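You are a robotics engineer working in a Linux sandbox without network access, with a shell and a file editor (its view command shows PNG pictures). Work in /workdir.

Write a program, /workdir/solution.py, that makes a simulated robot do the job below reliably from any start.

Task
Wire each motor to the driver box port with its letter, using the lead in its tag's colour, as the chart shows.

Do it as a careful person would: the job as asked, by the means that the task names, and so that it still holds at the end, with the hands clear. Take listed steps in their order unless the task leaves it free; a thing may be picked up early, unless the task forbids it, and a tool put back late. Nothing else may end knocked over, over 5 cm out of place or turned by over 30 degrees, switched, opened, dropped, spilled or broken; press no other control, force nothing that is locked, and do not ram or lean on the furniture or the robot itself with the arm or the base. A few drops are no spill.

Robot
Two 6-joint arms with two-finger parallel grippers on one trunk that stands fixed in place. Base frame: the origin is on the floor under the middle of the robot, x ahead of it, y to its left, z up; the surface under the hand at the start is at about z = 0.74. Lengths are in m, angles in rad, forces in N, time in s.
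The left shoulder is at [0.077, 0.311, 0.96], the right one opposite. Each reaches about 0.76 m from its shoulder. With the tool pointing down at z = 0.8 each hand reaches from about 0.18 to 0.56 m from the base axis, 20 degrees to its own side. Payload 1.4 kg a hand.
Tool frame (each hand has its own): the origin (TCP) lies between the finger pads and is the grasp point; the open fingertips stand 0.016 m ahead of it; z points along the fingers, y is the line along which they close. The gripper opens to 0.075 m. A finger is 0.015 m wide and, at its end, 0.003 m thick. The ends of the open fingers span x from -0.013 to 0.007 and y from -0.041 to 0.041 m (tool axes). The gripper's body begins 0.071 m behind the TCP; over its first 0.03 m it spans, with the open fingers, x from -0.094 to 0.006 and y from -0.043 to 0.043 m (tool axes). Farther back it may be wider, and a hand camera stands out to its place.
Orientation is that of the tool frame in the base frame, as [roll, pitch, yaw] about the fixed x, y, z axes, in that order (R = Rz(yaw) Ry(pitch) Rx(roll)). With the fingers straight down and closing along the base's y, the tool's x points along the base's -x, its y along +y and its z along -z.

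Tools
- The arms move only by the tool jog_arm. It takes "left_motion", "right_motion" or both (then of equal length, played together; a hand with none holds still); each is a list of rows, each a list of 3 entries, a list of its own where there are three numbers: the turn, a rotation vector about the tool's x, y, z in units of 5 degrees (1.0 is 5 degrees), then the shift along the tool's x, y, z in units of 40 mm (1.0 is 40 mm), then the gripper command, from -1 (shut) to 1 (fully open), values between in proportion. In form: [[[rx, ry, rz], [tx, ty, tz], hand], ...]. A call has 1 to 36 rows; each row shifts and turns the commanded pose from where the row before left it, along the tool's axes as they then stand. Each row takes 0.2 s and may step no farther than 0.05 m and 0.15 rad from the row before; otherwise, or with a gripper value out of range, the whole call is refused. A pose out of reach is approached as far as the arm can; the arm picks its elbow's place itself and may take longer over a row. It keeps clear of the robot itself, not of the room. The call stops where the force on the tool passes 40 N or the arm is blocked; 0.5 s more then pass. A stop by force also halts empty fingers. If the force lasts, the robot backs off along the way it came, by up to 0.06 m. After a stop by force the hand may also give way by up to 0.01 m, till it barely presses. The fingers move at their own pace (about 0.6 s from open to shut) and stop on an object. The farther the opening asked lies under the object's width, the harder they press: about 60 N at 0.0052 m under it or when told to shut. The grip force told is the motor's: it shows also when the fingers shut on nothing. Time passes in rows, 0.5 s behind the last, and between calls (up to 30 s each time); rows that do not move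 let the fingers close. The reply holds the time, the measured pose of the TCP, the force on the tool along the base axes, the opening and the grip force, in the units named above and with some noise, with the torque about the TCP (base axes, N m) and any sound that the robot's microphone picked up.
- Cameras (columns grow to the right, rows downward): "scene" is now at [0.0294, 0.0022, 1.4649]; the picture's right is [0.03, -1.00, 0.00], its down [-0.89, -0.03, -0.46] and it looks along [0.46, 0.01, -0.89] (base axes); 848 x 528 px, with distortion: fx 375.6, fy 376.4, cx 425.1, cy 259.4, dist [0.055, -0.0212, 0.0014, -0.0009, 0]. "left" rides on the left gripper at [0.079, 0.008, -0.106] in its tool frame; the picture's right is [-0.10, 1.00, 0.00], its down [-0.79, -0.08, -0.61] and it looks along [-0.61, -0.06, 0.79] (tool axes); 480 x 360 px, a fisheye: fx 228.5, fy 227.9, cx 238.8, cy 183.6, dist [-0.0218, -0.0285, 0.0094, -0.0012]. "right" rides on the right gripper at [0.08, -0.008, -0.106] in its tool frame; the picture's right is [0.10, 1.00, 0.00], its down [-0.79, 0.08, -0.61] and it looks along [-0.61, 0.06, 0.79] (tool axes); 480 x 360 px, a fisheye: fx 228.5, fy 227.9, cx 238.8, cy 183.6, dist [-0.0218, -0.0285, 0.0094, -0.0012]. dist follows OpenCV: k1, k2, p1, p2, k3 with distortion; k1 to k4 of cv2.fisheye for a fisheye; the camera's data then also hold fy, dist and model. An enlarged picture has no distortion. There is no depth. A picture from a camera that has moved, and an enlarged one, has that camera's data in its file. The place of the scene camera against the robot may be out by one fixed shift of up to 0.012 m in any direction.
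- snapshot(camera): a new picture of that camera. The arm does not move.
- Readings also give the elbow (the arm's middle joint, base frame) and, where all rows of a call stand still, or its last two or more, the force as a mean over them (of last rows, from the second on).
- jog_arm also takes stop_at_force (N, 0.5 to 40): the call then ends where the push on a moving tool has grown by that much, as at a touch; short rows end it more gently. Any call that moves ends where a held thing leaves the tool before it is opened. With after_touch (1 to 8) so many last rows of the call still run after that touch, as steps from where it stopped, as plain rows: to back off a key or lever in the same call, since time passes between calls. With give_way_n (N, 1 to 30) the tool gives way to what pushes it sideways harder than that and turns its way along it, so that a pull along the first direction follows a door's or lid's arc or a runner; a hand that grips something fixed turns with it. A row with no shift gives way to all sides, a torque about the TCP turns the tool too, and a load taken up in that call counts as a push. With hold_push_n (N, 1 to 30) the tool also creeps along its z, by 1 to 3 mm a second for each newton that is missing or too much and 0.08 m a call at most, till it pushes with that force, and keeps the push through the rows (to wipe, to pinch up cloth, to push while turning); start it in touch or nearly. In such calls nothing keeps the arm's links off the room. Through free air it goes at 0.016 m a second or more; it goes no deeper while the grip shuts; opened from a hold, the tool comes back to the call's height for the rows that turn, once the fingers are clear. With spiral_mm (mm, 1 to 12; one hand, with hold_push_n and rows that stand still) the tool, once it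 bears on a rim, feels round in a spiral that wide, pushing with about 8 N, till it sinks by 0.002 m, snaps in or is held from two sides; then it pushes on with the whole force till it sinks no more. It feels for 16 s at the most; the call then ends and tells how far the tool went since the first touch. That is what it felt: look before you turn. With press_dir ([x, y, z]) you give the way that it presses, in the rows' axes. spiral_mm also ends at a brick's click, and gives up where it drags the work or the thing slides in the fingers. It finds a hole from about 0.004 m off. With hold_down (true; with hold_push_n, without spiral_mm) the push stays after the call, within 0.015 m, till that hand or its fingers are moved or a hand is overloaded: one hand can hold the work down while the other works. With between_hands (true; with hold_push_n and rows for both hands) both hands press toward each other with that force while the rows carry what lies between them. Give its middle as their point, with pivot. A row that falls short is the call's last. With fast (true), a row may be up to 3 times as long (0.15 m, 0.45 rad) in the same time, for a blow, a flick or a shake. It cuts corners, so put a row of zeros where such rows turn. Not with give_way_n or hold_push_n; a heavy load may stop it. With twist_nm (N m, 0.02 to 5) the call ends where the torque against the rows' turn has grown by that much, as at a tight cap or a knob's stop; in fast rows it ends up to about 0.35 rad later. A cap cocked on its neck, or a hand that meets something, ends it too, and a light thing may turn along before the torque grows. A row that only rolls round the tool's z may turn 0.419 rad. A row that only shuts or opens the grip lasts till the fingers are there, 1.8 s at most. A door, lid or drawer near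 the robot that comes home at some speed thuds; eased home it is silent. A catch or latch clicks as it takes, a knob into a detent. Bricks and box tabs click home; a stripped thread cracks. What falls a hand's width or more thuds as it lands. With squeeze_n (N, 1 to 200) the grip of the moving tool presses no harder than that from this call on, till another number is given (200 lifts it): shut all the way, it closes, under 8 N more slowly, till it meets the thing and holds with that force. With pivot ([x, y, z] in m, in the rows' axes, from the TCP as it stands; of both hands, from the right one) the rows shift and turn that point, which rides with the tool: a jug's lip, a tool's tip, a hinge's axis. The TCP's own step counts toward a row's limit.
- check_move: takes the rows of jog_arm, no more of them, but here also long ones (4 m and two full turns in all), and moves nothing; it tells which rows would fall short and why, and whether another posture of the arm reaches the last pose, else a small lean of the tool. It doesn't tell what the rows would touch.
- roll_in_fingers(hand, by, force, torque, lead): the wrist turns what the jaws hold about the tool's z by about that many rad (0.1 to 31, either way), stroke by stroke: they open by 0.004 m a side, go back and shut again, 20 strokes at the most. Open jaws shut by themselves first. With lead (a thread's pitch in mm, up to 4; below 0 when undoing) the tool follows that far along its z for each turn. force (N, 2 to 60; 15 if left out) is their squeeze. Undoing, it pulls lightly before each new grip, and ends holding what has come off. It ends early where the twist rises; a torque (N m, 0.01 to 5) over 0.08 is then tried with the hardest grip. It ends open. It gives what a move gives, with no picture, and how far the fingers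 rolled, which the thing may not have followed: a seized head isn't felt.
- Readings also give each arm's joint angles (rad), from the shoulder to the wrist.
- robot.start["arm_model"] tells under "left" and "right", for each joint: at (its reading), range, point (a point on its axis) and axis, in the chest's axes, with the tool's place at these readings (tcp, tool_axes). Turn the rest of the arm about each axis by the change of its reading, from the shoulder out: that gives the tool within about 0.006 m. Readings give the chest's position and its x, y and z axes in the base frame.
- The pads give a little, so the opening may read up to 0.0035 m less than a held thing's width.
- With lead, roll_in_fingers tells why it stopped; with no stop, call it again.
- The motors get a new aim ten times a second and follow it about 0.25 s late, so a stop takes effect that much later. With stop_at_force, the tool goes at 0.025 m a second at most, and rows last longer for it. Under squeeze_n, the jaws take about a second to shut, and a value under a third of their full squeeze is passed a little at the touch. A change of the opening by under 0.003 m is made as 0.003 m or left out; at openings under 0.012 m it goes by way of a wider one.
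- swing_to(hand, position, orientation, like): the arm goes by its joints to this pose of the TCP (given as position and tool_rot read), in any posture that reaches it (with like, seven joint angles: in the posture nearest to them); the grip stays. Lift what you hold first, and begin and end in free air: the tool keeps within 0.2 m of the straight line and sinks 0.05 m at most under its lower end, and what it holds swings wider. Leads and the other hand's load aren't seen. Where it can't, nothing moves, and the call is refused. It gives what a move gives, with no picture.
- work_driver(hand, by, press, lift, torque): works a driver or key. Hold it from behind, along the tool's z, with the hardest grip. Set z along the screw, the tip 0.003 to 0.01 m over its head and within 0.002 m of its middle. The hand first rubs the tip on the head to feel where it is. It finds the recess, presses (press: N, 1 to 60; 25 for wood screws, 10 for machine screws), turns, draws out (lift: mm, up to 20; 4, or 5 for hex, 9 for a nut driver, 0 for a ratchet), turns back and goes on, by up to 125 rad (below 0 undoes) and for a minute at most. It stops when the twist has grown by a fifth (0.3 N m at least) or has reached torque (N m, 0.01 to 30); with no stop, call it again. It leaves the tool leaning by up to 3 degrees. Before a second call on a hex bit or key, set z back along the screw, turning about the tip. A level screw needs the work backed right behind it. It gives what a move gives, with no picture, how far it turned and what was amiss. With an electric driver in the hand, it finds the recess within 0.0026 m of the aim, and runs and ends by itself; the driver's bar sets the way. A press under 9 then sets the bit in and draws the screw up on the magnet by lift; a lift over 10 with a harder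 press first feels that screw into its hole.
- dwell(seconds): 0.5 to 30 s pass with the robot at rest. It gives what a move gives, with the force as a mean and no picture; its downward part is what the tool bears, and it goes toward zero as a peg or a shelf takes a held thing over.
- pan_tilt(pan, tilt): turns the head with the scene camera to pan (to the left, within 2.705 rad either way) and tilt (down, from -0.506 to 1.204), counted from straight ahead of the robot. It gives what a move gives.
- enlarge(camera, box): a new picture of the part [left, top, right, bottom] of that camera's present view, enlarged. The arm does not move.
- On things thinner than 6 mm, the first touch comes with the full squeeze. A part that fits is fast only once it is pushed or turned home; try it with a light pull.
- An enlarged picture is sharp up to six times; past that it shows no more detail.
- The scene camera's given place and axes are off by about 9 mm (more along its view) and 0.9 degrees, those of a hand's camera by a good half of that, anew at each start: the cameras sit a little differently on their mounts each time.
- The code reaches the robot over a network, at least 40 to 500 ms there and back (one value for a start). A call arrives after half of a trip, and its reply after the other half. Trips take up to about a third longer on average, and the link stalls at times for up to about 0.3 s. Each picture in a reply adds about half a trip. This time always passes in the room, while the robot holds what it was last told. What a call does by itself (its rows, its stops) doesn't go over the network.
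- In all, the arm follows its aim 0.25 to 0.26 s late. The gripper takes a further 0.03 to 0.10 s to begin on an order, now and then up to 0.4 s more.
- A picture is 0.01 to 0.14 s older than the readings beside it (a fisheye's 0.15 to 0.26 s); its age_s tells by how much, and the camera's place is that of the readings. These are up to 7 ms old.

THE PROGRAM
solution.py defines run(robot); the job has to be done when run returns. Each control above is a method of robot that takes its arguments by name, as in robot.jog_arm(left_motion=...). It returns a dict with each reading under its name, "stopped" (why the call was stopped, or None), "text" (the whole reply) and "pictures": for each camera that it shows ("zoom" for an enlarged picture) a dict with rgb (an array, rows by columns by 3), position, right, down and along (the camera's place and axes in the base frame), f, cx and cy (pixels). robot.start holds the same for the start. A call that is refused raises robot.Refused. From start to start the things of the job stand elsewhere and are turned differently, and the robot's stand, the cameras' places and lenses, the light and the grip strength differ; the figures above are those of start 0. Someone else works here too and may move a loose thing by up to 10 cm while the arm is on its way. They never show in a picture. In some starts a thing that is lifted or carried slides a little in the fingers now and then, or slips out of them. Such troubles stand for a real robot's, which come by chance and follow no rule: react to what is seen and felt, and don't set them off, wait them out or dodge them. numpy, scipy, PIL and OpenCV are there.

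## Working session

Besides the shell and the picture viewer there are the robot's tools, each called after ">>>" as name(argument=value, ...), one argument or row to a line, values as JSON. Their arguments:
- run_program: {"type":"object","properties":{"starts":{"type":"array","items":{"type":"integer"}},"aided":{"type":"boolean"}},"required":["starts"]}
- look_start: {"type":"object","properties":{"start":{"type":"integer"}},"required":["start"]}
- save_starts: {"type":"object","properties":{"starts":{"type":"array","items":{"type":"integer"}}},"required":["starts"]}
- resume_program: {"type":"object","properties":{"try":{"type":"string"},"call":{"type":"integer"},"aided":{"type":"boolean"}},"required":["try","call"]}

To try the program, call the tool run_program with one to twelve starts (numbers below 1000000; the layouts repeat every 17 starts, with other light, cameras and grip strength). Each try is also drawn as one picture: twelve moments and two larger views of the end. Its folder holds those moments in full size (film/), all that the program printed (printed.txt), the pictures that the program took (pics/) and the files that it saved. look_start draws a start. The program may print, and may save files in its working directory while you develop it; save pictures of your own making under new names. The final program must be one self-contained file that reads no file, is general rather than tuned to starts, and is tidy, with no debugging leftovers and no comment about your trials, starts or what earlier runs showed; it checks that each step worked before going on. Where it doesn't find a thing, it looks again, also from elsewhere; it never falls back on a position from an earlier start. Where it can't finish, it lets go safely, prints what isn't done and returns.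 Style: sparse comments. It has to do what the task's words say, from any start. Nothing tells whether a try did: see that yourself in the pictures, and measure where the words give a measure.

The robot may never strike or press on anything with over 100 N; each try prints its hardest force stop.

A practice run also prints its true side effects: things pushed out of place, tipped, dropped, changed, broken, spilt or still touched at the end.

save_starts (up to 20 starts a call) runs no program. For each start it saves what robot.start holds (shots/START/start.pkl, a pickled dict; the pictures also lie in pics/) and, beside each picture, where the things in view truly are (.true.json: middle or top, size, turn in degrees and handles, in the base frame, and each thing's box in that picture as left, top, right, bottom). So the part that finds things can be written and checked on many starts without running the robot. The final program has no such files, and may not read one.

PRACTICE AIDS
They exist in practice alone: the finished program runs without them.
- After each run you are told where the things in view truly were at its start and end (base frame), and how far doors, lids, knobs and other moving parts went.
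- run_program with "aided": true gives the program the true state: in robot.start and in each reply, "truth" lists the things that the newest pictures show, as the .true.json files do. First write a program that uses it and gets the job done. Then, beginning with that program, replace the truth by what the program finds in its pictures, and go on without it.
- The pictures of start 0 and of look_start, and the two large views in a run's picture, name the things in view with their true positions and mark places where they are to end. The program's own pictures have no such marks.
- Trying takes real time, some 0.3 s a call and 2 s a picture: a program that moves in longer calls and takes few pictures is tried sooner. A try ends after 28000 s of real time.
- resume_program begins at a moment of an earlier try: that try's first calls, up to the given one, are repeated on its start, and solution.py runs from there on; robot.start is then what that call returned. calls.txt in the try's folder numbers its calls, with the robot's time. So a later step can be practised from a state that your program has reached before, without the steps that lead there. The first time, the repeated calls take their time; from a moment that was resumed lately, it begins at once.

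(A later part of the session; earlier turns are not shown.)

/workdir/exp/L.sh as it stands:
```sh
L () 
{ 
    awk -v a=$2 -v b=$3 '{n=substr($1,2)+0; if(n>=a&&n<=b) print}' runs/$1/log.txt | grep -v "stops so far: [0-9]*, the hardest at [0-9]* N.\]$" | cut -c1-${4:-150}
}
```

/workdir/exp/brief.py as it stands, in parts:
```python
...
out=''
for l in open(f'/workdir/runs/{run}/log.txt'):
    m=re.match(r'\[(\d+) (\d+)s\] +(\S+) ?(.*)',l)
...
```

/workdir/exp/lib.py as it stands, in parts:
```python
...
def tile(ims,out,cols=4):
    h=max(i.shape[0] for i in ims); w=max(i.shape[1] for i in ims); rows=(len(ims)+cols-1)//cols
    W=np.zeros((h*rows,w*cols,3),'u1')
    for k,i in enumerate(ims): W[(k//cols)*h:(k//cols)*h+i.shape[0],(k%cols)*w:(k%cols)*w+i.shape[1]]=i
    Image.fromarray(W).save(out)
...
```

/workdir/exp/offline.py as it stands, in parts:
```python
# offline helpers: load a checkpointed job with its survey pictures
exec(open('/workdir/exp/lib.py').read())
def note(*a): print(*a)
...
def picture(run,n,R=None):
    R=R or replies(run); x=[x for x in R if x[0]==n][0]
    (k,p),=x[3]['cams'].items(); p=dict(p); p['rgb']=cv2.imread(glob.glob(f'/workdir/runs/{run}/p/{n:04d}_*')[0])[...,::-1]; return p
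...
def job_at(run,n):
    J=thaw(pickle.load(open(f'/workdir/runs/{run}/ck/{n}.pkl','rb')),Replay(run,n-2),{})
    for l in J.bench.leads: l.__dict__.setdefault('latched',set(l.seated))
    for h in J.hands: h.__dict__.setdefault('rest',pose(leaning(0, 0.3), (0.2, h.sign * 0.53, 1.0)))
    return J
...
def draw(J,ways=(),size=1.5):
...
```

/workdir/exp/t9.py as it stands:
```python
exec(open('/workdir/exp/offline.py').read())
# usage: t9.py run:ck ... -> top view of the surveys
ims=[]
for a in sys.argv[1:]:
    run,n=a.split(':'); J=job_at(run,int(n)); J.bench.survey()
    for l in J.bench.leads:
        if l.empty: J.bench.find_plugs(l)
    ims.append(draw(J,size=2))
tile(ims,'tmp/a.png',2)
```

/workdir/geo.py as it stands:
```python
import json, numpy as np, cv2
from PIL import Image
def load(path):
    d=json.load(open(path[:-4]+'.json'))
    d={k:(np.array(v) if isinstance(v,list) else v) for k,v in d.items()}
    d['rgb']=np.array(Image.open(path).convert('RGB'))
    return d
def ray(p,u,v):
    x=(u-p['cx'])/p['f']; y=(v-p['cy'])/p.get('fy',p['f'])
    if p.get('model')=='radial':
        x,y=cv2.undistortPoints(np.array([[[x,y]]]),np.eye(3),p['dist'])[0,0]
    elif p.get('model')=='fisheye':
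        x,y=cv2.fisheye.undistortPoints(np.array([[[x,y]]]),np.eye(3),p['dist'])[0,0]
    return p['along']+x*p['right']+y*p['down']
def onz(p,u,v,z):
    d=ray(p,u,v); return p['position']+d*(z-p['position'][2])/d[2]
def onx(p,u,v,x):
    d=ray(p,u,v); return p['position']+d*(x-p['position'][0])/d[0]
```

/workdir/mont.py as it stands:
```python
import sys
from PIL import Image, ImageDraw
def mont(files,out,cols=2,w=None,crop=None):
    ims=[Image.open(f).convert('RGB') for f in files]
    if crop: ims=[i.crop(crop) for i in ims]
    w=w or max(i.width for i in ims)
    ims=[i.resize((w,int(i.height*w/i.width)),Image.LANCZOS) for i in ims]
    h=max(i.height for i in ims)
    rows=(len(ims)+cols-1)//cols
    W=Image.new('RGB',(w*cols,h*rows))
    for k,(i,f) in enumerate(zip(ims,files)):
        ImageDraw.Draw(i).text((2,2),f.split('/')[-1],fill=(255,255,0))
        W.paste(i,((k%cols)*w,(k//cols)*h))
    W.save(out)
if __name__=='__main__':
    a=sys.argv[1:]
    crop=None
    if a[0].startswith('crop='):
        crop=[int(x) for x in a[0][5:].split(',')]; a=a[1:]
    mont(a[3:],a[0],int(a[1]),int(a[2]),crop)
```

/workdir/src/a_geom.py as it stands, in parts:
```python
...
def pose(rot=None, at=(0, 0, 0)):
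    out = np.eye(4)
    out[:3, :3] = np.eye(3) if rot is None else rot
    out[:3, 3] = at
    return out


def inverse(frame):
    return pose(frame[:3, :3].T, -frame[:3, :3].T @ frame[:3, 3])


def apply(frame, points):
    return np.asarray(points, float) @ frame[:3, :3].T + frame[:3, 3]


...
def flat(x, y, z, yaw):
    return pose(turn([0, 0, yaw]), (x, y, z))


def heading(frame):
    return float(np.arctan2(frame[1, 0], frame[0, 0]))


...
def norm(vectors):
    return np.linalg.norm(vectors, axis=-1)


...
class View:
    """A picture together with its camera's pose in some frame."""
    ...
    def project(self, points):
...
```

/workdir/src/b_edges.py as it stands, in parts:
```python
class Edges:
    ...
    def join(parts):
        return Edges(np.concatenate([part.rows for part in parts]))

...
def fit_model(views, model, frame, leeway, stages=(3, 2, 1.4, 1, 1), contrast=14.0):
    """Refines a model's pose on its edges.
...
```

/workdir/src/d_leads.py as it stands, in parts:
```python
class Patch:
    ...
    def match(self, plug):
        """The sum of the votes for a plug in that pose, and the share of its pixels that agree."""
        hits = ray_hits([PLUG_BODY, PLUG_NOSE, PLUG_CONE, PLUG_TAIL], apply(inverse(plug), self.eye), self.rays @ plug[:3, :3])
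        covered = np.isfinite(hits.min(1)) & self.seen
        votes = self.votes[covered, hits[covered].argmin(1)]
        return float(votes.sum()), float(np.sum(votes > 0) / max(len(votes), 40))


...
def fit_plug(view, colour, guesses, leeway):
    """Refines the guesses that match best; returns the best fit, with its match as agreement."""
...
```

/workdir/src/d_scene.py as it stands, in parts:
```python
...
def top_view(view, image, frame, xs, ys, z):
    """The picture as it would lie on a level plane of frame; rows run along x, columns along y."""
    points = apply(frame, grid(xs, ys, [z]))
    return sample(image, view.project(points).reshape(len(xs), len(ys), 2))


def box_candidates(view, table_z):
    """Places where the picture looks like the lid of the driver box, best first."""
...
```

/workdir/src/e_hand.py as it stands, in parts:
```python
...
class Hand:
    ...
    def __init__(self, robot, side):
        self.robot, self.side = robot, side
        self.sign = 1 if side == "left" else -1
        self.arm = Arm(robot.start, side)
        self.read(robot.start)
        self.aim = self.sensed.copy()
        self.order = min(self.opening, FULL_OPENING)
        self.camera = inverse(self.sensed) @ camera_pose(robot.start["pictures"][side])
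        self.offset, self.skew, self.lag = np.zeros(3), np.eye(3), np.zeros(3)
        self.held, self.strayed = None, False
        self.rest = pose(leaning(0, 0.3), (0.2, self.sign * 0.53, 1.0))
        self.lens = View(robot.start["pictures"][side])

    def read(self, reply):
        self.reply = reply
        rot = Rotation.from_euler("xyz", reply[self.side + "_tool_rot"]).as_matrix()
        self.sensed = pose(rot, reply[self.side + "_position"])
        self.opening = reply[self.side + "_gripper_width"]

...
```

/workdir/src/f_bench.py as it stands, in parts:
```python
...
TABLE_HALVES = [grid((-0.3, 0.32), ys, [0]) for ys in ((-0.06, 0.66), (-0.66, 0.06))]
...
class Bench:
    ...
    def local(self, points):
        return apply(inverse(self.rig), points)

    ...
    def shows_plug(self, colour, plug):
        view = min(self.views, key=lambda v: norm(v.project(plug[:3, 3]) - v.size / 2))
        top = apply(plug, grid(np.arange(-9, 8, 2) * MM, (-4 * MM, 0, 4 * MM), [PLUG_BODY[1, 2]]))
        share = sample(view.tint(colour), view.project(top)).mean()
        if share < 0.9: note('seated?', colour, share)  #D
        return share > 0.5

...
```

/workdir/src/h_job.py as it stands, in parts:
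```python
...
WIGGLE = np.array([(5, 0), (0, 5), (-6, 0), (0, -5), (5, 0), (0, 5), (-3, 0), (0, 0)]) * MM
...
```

```bash
cd /workdir; grep -E " > " runs/026_start2/log.txt | cut -d' ' -f4- | cut -c1-120
```

```text
PITCH 3.5 0
8 read [-8.8 -0.8  1.4] TRUE [-9.  -0.3  1. ] -88.0 90 F [-0.9, -0.6, 0.2] 
push 3 read [-4.3 -1.3  1.7] TRUE [-6.   0.7  0.6] -88.0 89 F [-9.7, -3.8, 6.4] 
push 7 read [-3. -2.  3.] TRUE [-6.   0.7  0.6] -88.0 89 F [-12.6, -3.0, 2.7] 
push 11 read [-1.3 -2.8  3.9] TRUE [-6.  -0.3  0.6] -88.0 89 F [-10.9, 1.4, 2.1] 
push 14 read [-0.3 -3.4  4. ] TRUE [-6.  -0.3  0.6] -88.0 89 F [-15.7, -1.4, 4.2] 
push 17 read [ 0.5 -3.9  4.6] TRUE [-6.  -0.3  0.6] -88.0 89 F [-21.4, -3.2, 3.8] 
zero read [-4.9 -0.3  1.1] TRUE [-5.  -0.3  0.6] -88.0 89 F [-4.3, -2.0, 5.5] 
pull -3 read [-6.9  1.6  0.6] TRUE [-6.  -0.3  0.6] -88.0 89 F [-5.6, -4.3, 4.8] 
pull -6 read [-7.8  2.6  0.6] TRUE [-6.  -0.3  0.6] -88.0 89 F [4.1, 1.2, 4.2] 
pull -9 read [-10.1   2.5  -0.9] TRUE [-6.  -0.3  0.6] -88.0 89 F [1.0, -0.2, 3.8] 
pull -12 read [-54.1  -6.2 -29.6] TRUE [-52.   -8.2 -29.9] -85.0 82 F [-3.8, -1.7, 3.4] 
PITCH 0 3
8 read [-8.9  1.5  0.4] TRUE [-9.   0.6  0.7] -91.0 92 F [-2.8, -0.7, 2.4] 
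push 3 read [-5.3  0.1  1. ] TRUE [-6.   0.   0.7] -90.0 92 F [-8.7, -2.2, 2.7] 
push 7 read [-2.7 -0.6  1.7] TRUE [-5.  -0.4  0.7] -91.0 92 F [-8.8, 0.5, 3.9] 
push 11 read [ 2.2 -1.2  2.6] TRUE [-1.  -0.4  1.1] -91.0 93 F [-8.9, 1.7, 0.4] snap
zero read [-1.2  1.1  0.9] TRUE [-1.  -0.4  1.1] -91.0 93 F [1.8, 3.3, -0.4] 
pull -3 read [-2.3  1.7  0. ] TRUE [-1.  -0.4  0.7] -91.0 92 F [-3.6, -2.6, 3.3] 
pull -6 read [-3.8  3.3 -0.7] TRUE [-1.  -0.4  1.1] -91.0 93 F [0.4, 1.5, 3.4] 
pull -9 read [-6.4  4.3 -1.5] TRUE [-1.  -0.4  0.7] -91.0 92 F [8.6, 2.2, 1.0] 
pull -12 read [-8.7  5.  -2.1] TRUE [-2.   0.   0.7] -90.0 92 F [12.1, 1.6, 2.4] 
pull -15 read [-61.7  -8.6 -30.3] TRUE [-58.  -12.9 -29.6] -87.0 83 F [3.2, -1.6, 5.8] pop
PITCH 1.5 0
8 read [-7.5  0.3  1.1] TRUE [-9.   0.   0.4] -90.0 91 F [-3.2, -0.8, 1.2] 
push 3 read [-4.1 -0.4  1.7] TRUE [-7.   0.   1.4] -90.0 91 F [-8.8, -0.7, 5.2] 
push 7 read [-2.2 -1.5  2.9] TRUE [-6.   0.   1.4] -90.0 91 F [-10.3, 0.2, 0.9] 
push 11 read [-0.7 -2.1  3.5] TRUE [-6.   0.   1.4] -90.0 91 F [-10.1, 1.5, 1.7] 
push 14 read [ 1.3 -2.8  3.7] TRUE [-4.   0.   1.4] -90.0 91 F [-13.3, 0.9, 4.1] 
push 17 read [-4.7 -0.3  1.8] TRUE [-6.  0.  1.] -90.0 90 F [0.1, 2.1, 1.9] 
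zero read [-2.3 -0.9  1.2] TRUE [-4.   0.   0.7] -90.0 92 F [-6.5, -2.4, 1.7] 
pull -3 read [-3.5  0.6  1. ] TRUE [-4.   0.4  0.7] -89.0 92 F [3.6, 3.4, 0.4] 
pull -6 read [-7.   2.6  0.1] TRUE [-5.   0.   1.4] -90.0 91 F [0.8, -0.6, 2.6] 
pull -9 read [-49.1 -14.5 -26.7] TRUE [-48.  -17.3 -28.3] -88.0 81 F [-2.6, -4.1, 2.2] 
PITCH 6 0
8 read [-7.5  0.2  2.5] TRUE [-9.  -0.4  1.3] -91.0 88 F [-1.4, -0.2, -0.4] 
push 3 read [-3.9 -0.5  3.1] TRUE [-7.  -0.4  1.3] -91.0 88 F [-7.7, -2.8, 0.4] 
push 7 read [-2.5 -1.3  3.5] TRUE [-6.  -0.4  0.9] -91.0 87 F [-12.5, -3.8, 1.9] 
push 11 read [-0.7 -2.1  4.3] TRUE [-6.   0.   1.3] -90.0 88 F [-17.7, -5.5, 3.3] 
push 14 read [-6.8 -0.3  3.1] TRUE [-9.   0.   0.5] -90.0 86 F [-1.0, 1.8, 1.5] 
zero read [ 1.8 -0.6  2.7] TRUE [0.  0.  1.3] -90.0 88 F [-6.7, -3.4, 0.5] snap
pull -3 read [-0.2  1.3  2.1] TRUE [0.  0.  0.9] -90.0 87 F [2.0, 1.2, 3.4] 
pull -6 read [-1.8  1.2  1.1] TRUE [0.  0.  0.9] -90.0 87 F [-0.2, -1.4, 1.1] 
pull -9 read [-4.3  3.   0.6] TRUE [0.  0.  0.9] -90.0 87 F [6.3, 1.5, 0.3] 
pull -12 read [-1.2  1.9  3. ] TRUE [-1.   0.   0.9] -90.0 87 F [-0.4, -0.6, 0.6] 
pull -15 read [-90.8 -14.8 -28.2] TRUE [-86.  -16.5 -31.2] -86.0 70 F [-2.4, -3.1, 4.0] pop
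```

```bash
cd /workdir
python3 exp/t9.py 023_start10:17 023_start10:57 023_start6:17 023_start6:51 023_start15:17 023_start15:61 023_start16:17 023_start16:133 > /dev/null
```

```text
(no output)
```

View /workdir/tmp/a.png

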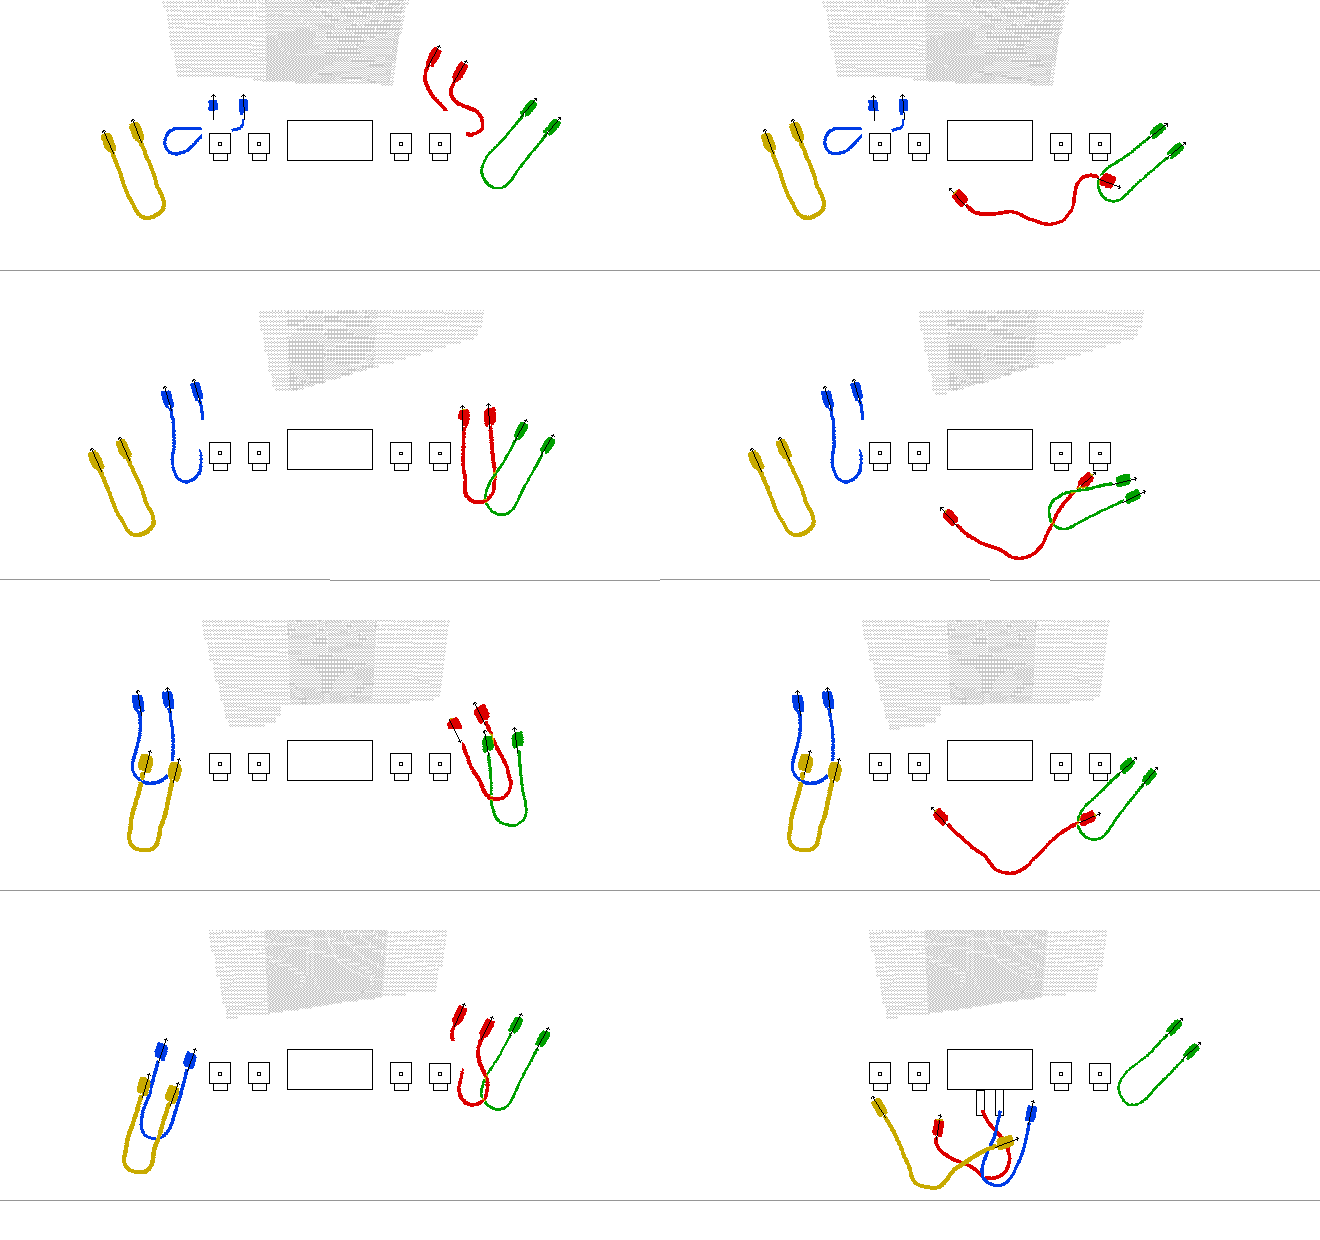

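```bash
cd /workdir; python3 mont.py tmp/a.png 4 360 runs/023_start15/p/0391* runs/023_start6/p/0054* runs/023_start6/p/0343* runs/023_start16/p/0315* runs/023_start1/p/0137* runs/023_start15/p/0080* runs/023_start16/p/0305* runs/023_start15/p/0126*; . exp/L.sh; L 023_start15 386 391 140;  L 023_start6 336 343 140; L 023_start15 62 80 140
```

```text
[388 562s] CHECKPOINT 388 
[388 562s] plug green [-69.4 -53.6   6.3] [  1.    0.1 -65. ] 0.85 0.85
[388 562s] plug green [-48.6 -10.5   6.3] [  0.4  -0.2 -77.2] 0.75 0.83
[389 562s] CARRY green right None [-69.4 -53.6   6.5] [  0.   0. -65.] [-69.4 -53.6  36.5] [  0.   0. -65.] [ -80. -117.   48.] [0. 0. 0.] [
[391 568s] SETBACK the green plug is not where it was seen
[336 402s] CHECKPOINT 336 
[336 402s] plug green [ -68.  -105.5    6.3] [  0.8  -0.1 -65.6] 0.88 0.89
[336 402s] plug green [-131.1 -118.9    6.5] [ -0.4  -0.3 -65. ] 0.61 0.87
[337 402s] CARRY green right -0.057 [ -68.  -105.5    6.5] [  0.    0.  -65.6] [ -68.  -105.5   36.5] [  0.    0.  -65.6] [-58. -57.  30.] [
[339 407s]  seen [ -8.3  -3.9 -11.6] [-1.4  4.6 -2.4] 0.99 0.92
[341 408s]  plug 1.00 0.84 [ -1.7   5.  -67.9] miss [-2.6 -1.8 18.4]
[343 410s] SETBACK the green plug is no longer between the fingers
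[62 88s] CARRY red right 0.019 [ -79.5 -193.     6.5] [  0.    0.  -65.8] [ -79.5 -193.    36.5] [  0.    0.  -65.8] [-80.  -1.  55.] [0. 0.
[64 93s]  seen [ 3.3 -0.6 -1.7] [-1.1 -1.7  0.2] 0.99 0.94
[66 94s]  plug 0.99 0.90 [ -0.8  -1.8 -65.1] miss [ 3.6  0.9 17.1]
[71 99s]  plug 0.96 0.88 [ -1.1  -1.8 -65.1] miss [0.1 0.6 2.7]
[76 104s]  plug 0.96 0.84 [ -0.3  -1.7 -65.3] miss [1.5 1.  1.9]
[79 107s]   held fit poor 0.24 8
[80 107s]   held [-12.3  -2.7   1. ] [-3.9 23.2 -1.3] 0.52 12 0.0149
[80 107s] SETBACK the red plug is not in the fingers as it should be
```

View /workdir/tmp/a.png

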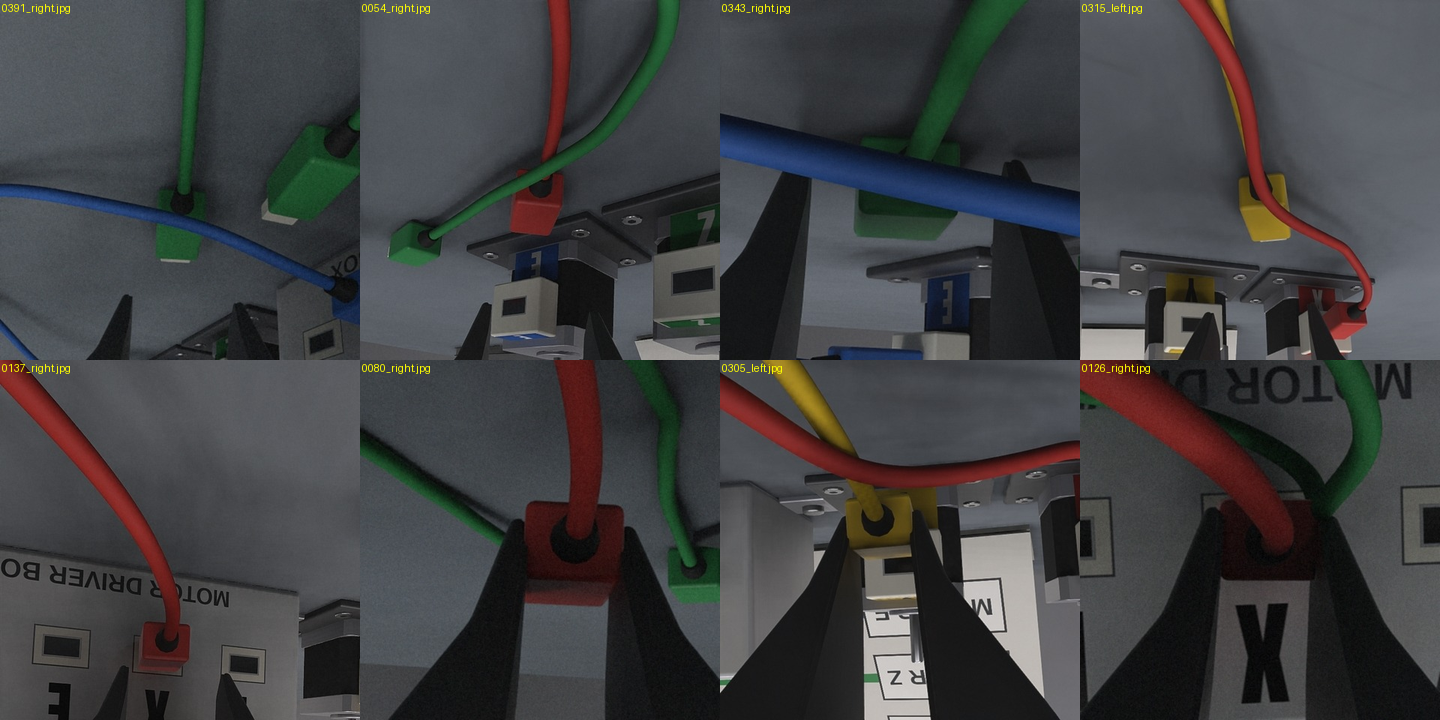

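```bash
cd /workdir; grep -n -A22 "def in_the_way" runs/020_start0/solution.py | head -60; grep -n "aside" runs/020_start0/solution.py | grep -v "at(0" | head; ls exp; cat exp/t8.py 2>/dev/null | head -30
```

```text
1156:    def in_the_way(self, lead):
1157-        """Another loose lead that touches this one."""
1158-        for other in self.bench.leads:
1159-            if other is not lead and not other.seated and np.sum(distances(other.points, lead.points) < 3 * MM) > 8:
1160-                return other
1161-        return None
1162-
1163-    def grips(self, lead):
1164-        """Hands and tool poses on the cable, best first: at its bend, or behind its last loose plug."""
1165-        bench, found = self.bench, []
1166-        ends = [plug[:3, 3] for plug in lead.plugs] or lead.points[[np.argmax(bench.local(lead.points)[:, 0])]]
1167-        frames = strands(lead.points)
1168-        spots = np.array([frame[:3, 3] for frame in frames]).reshape(-1, 3)
1169-        spans, room = distances(spots, ends), distances(spots, bench.others(lead))
1170-        wanted = 0.055 if lead.seated else np.max(spans, initial=0, where=spans < 0.2)
1171-        for frame, span, free in zip(frames, spans, room):
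1172-            for yaw, lean in itertools.product((0, np.pi), (15, 25, 35)):
1173-                askew = abs(wrap(heading(frame) + yaw - heading(bench.rig)))
1174-                if span > 0.035 and abs(span - wanted) < 0.08 and askew < 1.8:
1175-                    cost = abs(span - wanted) + 4 * max(0.0, 0.028 - free) + 0.001 * lean + 0.02 * askew
1176-                    found.append((cost, frame @ flat(0, 0, 0, yaw) @ cable_grasp(lean)))
1177-        for (_, tool), hand in itertools.product(sorted(found, key=lambda item: item[0]), self.hands):
1178-            hidden = bench.hides(apply(tool, [APEX]), (lifted(tool, 0.035) @ hand.camera)[:3, 3])
896:        self.setbacks, self.moved_aside, self.changes_side = 0, False, None
1182:    def tracks(self, lead, hitch, rear, aside):
1200:            cost = out + length + 8 * (0.02 - scrape) + (12 if aside else 5) * max(0.0, (0.05 if aside else 0.025) - room)
1201:            if aside:
1207:    def by_cable(self, lead, aside=False):
1216:            for moves in self.tracks(lead, hitch, rear, aside):
1341:        def at(back, aside=(0, 0)):
1342:            return seat @ pose(at=(-back, *aside)) @ inverse(hand.held)
1360:        for attempt, aside in enumerate(SEARCH):
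1373:                miss = aside - place()[1:]
L.sh
base.py
brief.py
click.py
dbg.py
e10.py
e11.py
e2.py
e3.py
e4.py
e5.py
e6.py
e7.py
e8.py
e9.py
fingerfit.py
job1.py
layouts.py
lib.py
offline.py
plugfit.py
rect.py
rigfit.py
s1.py
t1.py
t10.py
t11.py
t12.py
t2.py
t3.py
t4.py
t5.py
t6.py
t7.py
t8.py
t9.py
tops.py
x1.py
x2.py
exec(open('/workdir/exp/offline.py').read())
run='019_start2'; R=replies(run); J=job_at(run,22)
for n,side,y in ((13,1,-.15),(16,1,-.1),(19,1,-.2),(8,0,.15)):
    x=[x for x in R if x[0]==n][0]; h=J.hands[side]; tool=x[4][h.side][1]
    view=View(picture(run,n,R),tool@h.camera)
    for hull in hand_hulls(0.075): block(view,apply(tool,hull),0.8*MM)
    rig=J.bench.rig; t=time.time()
    edges = J.bench.model(J.bench.local(view.eye))[0][0]
    edges, toward = edges.pick(np.abs(edges.points[:, 1] - y) < 0.14), unit(apply(rig, (0, y, 0.03)) - view.eye)
    slides = [slide_model(view, edges, "white", turned_about(view.eye, toward * roll) @ rig, 0.045) for roll in np.radians(np.arange(-10, 11, 2.5))]
    print(n,np.array([s[0] for s in slides]).round(2),time.time()-t)
    for _, guess in sorted(slides, key=lambda slide: -slide[0])[:2]:
        f=J.fit_rig(h,view,guess,[0.015] * 3 + [0.05] * 3, stages=(4, 3, 3, 2, 1.4, 1, 1)); print('  ',round(f.share,2),f.support,show(inverse(rig)@f.frame),round(time.time()-t,2))
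run='019_start7'; R=replies(run); J=job_at(run,114)
ims=[]
for n,side,col in ((126,0,'red'),(129,0,'red'),(137,0,'red'),(140,0,'red'),(219,0,'yellow'),(222,0,'yellow'),(229,0,'yellow'),(232,0,'yellow')):
    x=[x for x in R if x[0]==n+1][0]; h=J.hands[side]; tool=[x for x in R if x[0]==n][0][4][h.side][1]
    v=View(picture(run,n,R),tool@h.camera)
    for hull in hand_hulls(0.0149): block(v,apply(tool,hull),0.8*MM)
    h.held=None
    f=fit_model([v],J.bench.model,J.bench.rig,[0.005]*3+[0.025]*3)
    ims.append(overlay(v,J.bench.model,f.frame)[90:390,90:390])
tile(ims,'tmp/a.png',4)
```

```bash
cd /workdir; cat > exp/t13.py <<'EOF'
exec(open('/workdir/exp/lib.py').read())
# all layouts from the truth, in the rig frame
RGB={'red':(220,0,0),'yellow':(200,170,0),'green':(0,160,0),'blue':(0,60,230)}
ims=[]
for s in range(17):
    st=pickle.load(open(f'/workdir/shots/{s}/start.pkl','rb')); v=View(st['pictures']['scene'])
    g=box_candidates(v,0.74)[0]
    xs,ys=np.arange(0.30,-0.25,-0.003),np.arange(0.68,-0.68,-0.003)
    im=np.clip(top_view(v,v.rgb,g,xs,ys,0.003)*1.3,0,255).astype('u1').copy()
    cv2.putText(im,'%d (%.2f,%.2f)'%(s,g[0,3],g[1,3]),(3,14),0,0.5,(255,255,0)); ims.append(im)
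tile(ims,'tmp/a.png',3)
EOF
python3 exp/t13.py
```

```text
(no output)
```

View /workdir/tmp/a.png

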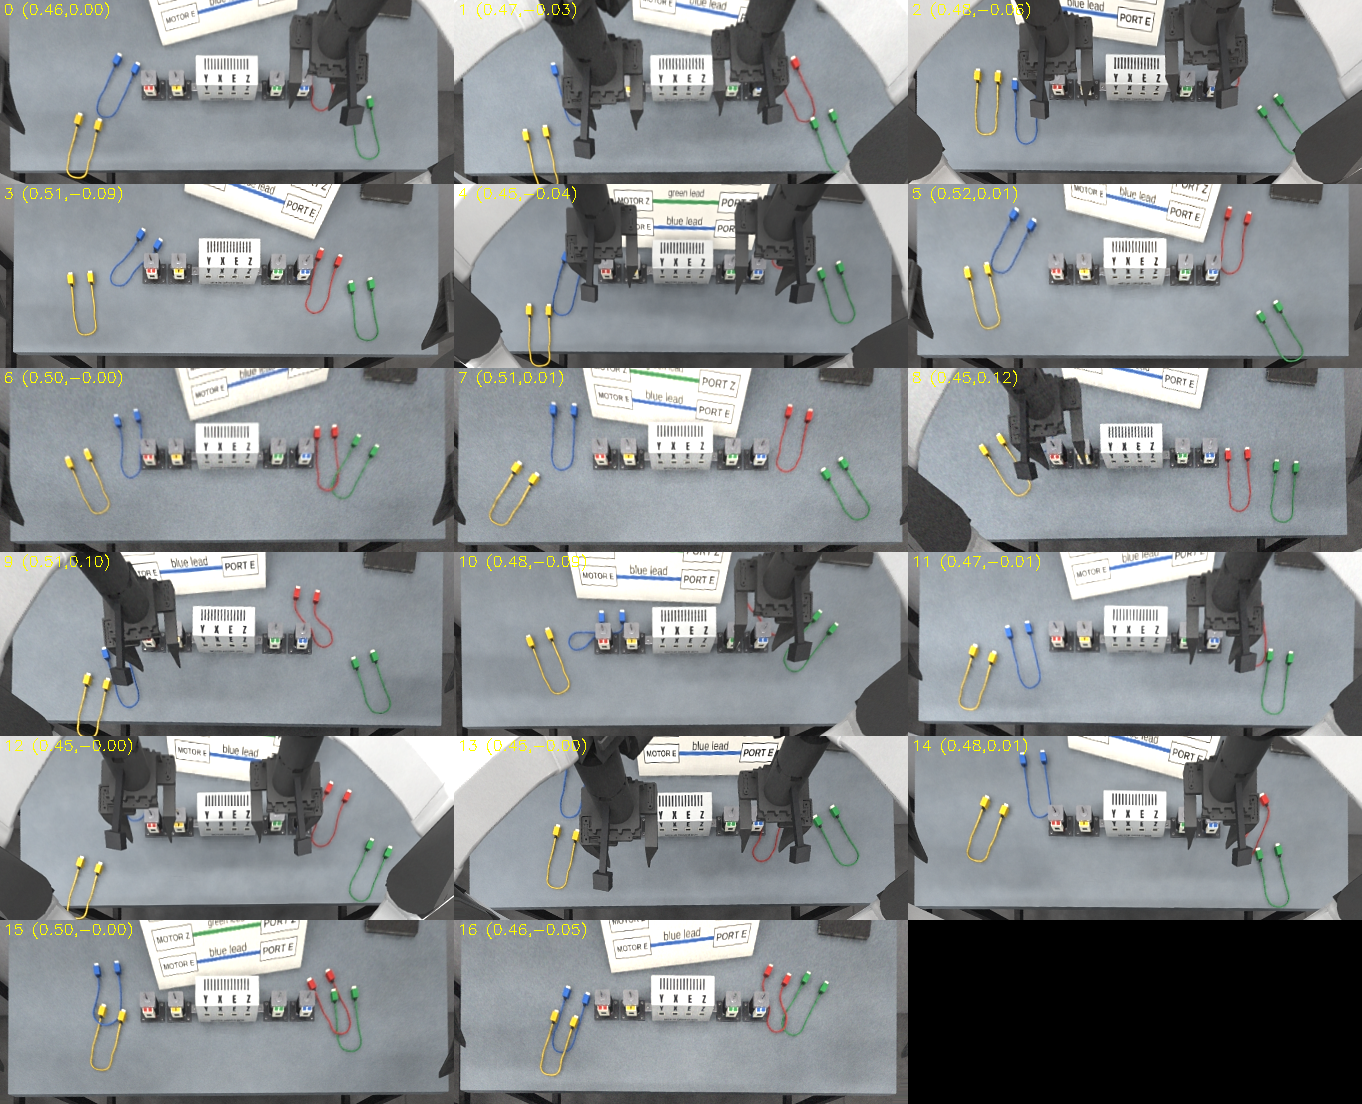

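```bash
cd /workdir; cat > exp/t14.py <<'EOF'
exec(open('/workdir/exp/offline.py').read())
import re
note=lambda *a:None
# t14.py run:ck ... : state before (pale) and after (strong) the step at that checkpoint, with the logged way
ims=[]
for a in sys.argv[1:]:
    run,n=a.split(':'); n=int(n); cks=sorted(int(f.split('/')[-1][:-4]) for f in glob.glob(f'/workdir/runs/{run}/ck/*.pkl')); m=cks[cks.index(n)+1]
    A,B=job_at(run,n),job_at(run,m)
    line=[l for l in open(f'/workdir/runs/{run}/log.txt') if re.match(r'\[(\d+) \S+ (TOW|CARRY)',l) and n<=int(l[1:].split()[0])<m]
    way=[]
    if line:
        v=np.array([[float(x) for x in g.split()] for g in re.findall(r'\[([-\d\. ]+)\]',line[0])]); way=[A.bench.rig@flat(*v[i]/1000,np.radians(v[i+1][2]+(180 if 'TOW' in line[0] else 0))) for i in range(0,len(v),2)]
    for J in (A,B):
        for l in J.bench.leads: l.plugs=[]
    a_,b_=draw(A,size=2),draw(B,[way] if way else [],size=2)
    im=np.where((b_<250).any(2,keepdims=True),b_,(255-(255-a_.astype(int))*0.3)).astype('u1')
    y=A.bench.local(way[0][:3,3])[1] if way else 0
    im=np.ascontiguousarray(im[20:290,:330] if y>0.2 else im[20:290,330:] if y<-0.2 else im[20:290,165:495]); cv2.putText(im,a[4:],(3,12),0,0.45,(0,0,0)); ims.append(im)
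tile(ims,'tmp/a.png',4)
EOF
for s in 4 5 9; do N=30 python3 exp/brief.py 023_start$s | grep TOW | cut -c1-90; done; python3 exp/brief.py 020_start3 | grep TOW | cut -c1-90;  python3 exp/brief.py 020_start0 | grep TOW | cut -c1-90
```

```text
#17 25s TOW red r  (55,-324,130°)>(-145,-324,124°)
#29 44s TOW red r  (-146,-315,120°)>(-171,-272,106°) [34:stopped in row 4 (right hand): th
#39 57s TOW red r  (-146,-315,119°)>(-171,-272,106°)
#17 21s TOW red r  (36,-292,108°)>(-104,-343,122°)
#29 38s TOW red r  (-109,-341,126°)>(-156,-324,118°)
#17 25s TOW red r  (40,-315,169°)>(-148,-384,162°)
#16 22s TOW red r  (-75,-248,-144°)>(-169,-281,-127°)
#67 104s TOW blue l  (12,352,-173°)>(-129,362,-145°)
#17 19s TOW red r  (-21,-266,-136°)>(-71,-266,-133°)
```

```bash
cd /workdir; python3 exp/t14.py 023_start2:17 023_start2:29 023_start4:17 023_start4:39 023_start5:17 023_start5:29 023_start9:17 023_start16:17 023_start10:17 023_start10:29 023_start15:17 023_start6:144 020_start3:16 020_start3:67 020_start0:17 023_start6:156
```

```text
(no output)
```

View /workdir/tmp/a.png

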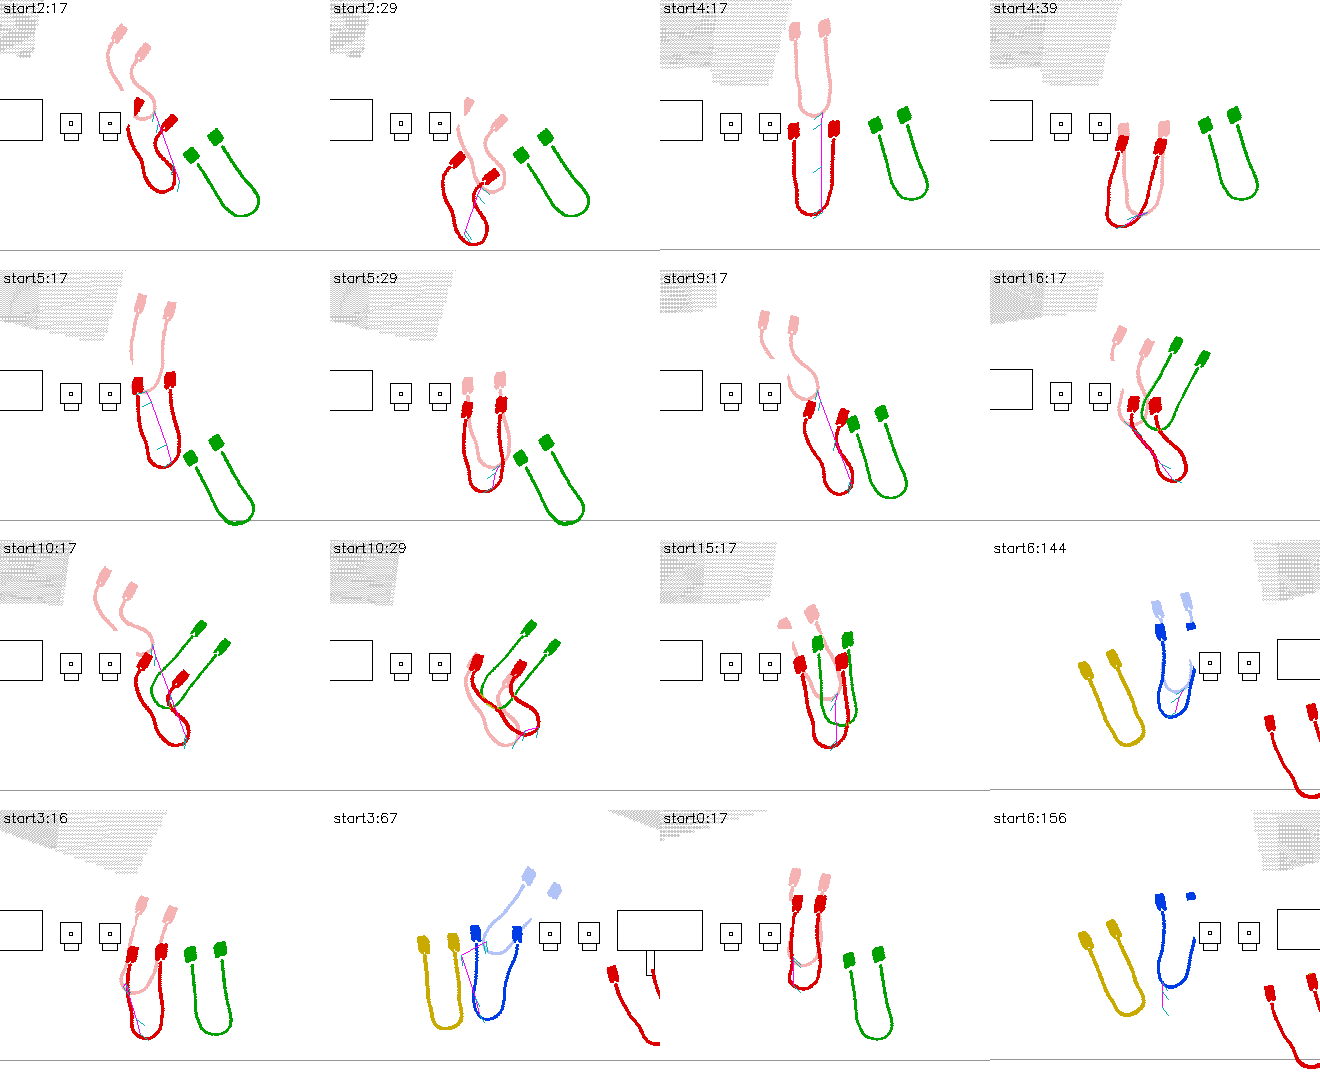

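```bash
cd /workdir
cat > exp/t15.py <<'EOF'
exec(open('/workdir/exp/offline.py').read())
np.set_printoptions(precision=1)
note=lambda *a:None
ims=[]
for a in sys.argv[1:]:
    run,n=a.split(':'); n=int(n) if n!='e' else max(int(f.split('/')[-1][:-4]) for f in glob.glob(f'/workdir/runs/{run}/ck/*.pkl'))
    J=job_at(run,n); b=J.bench
    views=[b.picture(apply(b.rig,h)) for h in TABLE_HALVES]; out=[]
    for l in b.leads:
        for y in (l.motor,l.port):
            seat=b.seat(y); v=min(views,key=lambda v:norm(v.project(seat[:3,3])-v.size/2))
            b.views=views
            if not b.shows_plug(l.colour,seat): continue
            rig=fit_model([v],b.model,b.rig,[0.002]*3+[0.005]*3).frame
            s=rig@inverse(b.rig)@seat
            f=fit_plug(v,l.colour,[s@pose(at=(-0.002,0,0))],[0.005,0.003,0.0003,0.02,0.02,0.15])
            d=inverse(s)@f.frame
            out.append('%s%s %.1f/%.0f(%.1f)'%(l.colour[0],'' if y in l.latched else '!',d[0,3]*1000,np.degrees(heading(d)),f.share))
    print(a,'  '.join(out))
EOF
python3 exp/t15.py 023_start1:106 023_start1:134 023_start1:e 023_start4:e 023_start5:e 023_start9:e 023_start16:e 023_start15:e 023_start6:e 023_start2:e 020_start0:e 020_start2:e
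```

```text
023_start1:106 r! -3.1/-0(0.7)
023_start1:134 r! -3.0/8(0.7)
023_start1:e y 0.0/3(0.8)  y -0.3/1(0.8)  b -0.3/-2(0.7)  b -0.9/6(0.7)
023_start4:e r -0.5/5(0.7)  r -0.9/-1(0.8)  y -0.1/3(0.8)  y -0.1/1(0.8)  g -0.3/-5(0.8)  g 0.2/-2(0.7)  b -0.1/2(0.5)  b -0.9/0(0.8)
023_start5:e r 0.3/3(0.5)  r -0.7/0(0.7)  y 0.3/4(0.7)  y 0.1/2(0.8)  g -0.5/-1(0.7)  g 0.7/-1(0.7)  b -0.1/-2(0.7)  b 0.8/0(0.8)
023_start9:e r 0.1/2(0.6)  r -1.1/2(0.8)  y 0.4/-0(0.8)  y 0.3/1(0.7)  g 0.3/-0(0.8)  g 0.8/-1(0.7)  b -0.3/0(0.7)  b -0.9/3(0.8)
023_start16:e r -1.7/17(0.7)  r -0.8/-1(0.8)  y -0.2/3(0.8)  y 0.1/0(0.9)  g 0.3/-1(0.6)  g 0.3/-3(0.7)  b 0.1/0(0.7)  b -0.8/-1(0.8)
023_start15:e r 0.2/3(0.5)  r -0.5/-1(0.9)  y 0.4/3(0.9)  y 0.4/0(0.8)  b -0.2/-2(0.6)  b -0.0/-1(0.8)
023_start6:e r 0.1/2(0.7)  r -1.1/-6(0.7)  y 0.2/3(0.8)  y 0.2/1(0.8)  b 0.1/-0(0.6)  b -0.7/0(0.8)
023_start2:e y 0.1/-0(0.9)
020_start0:e r -0.3/6(0.7)  r -0.4/-1(0.8)  y 0.0/4(0.7)  y -1.9/3(0.8)  g 0.3/-2(0.8)  g 0.5/-0(0.7)  b 0.1/-2(0.7)  b -0.7/-1(0.8)
020_start2:e r -5.4/0(0.6)  r -0.9/-3(0.8)  y -5.8/-1(0.8)  y 0.1/1(0.9)  g 0.6/-6(0.8)  g 0.2/-0(0.7)  b -0.3/-4(0.7)  b -0.2/-1(0.8)
```

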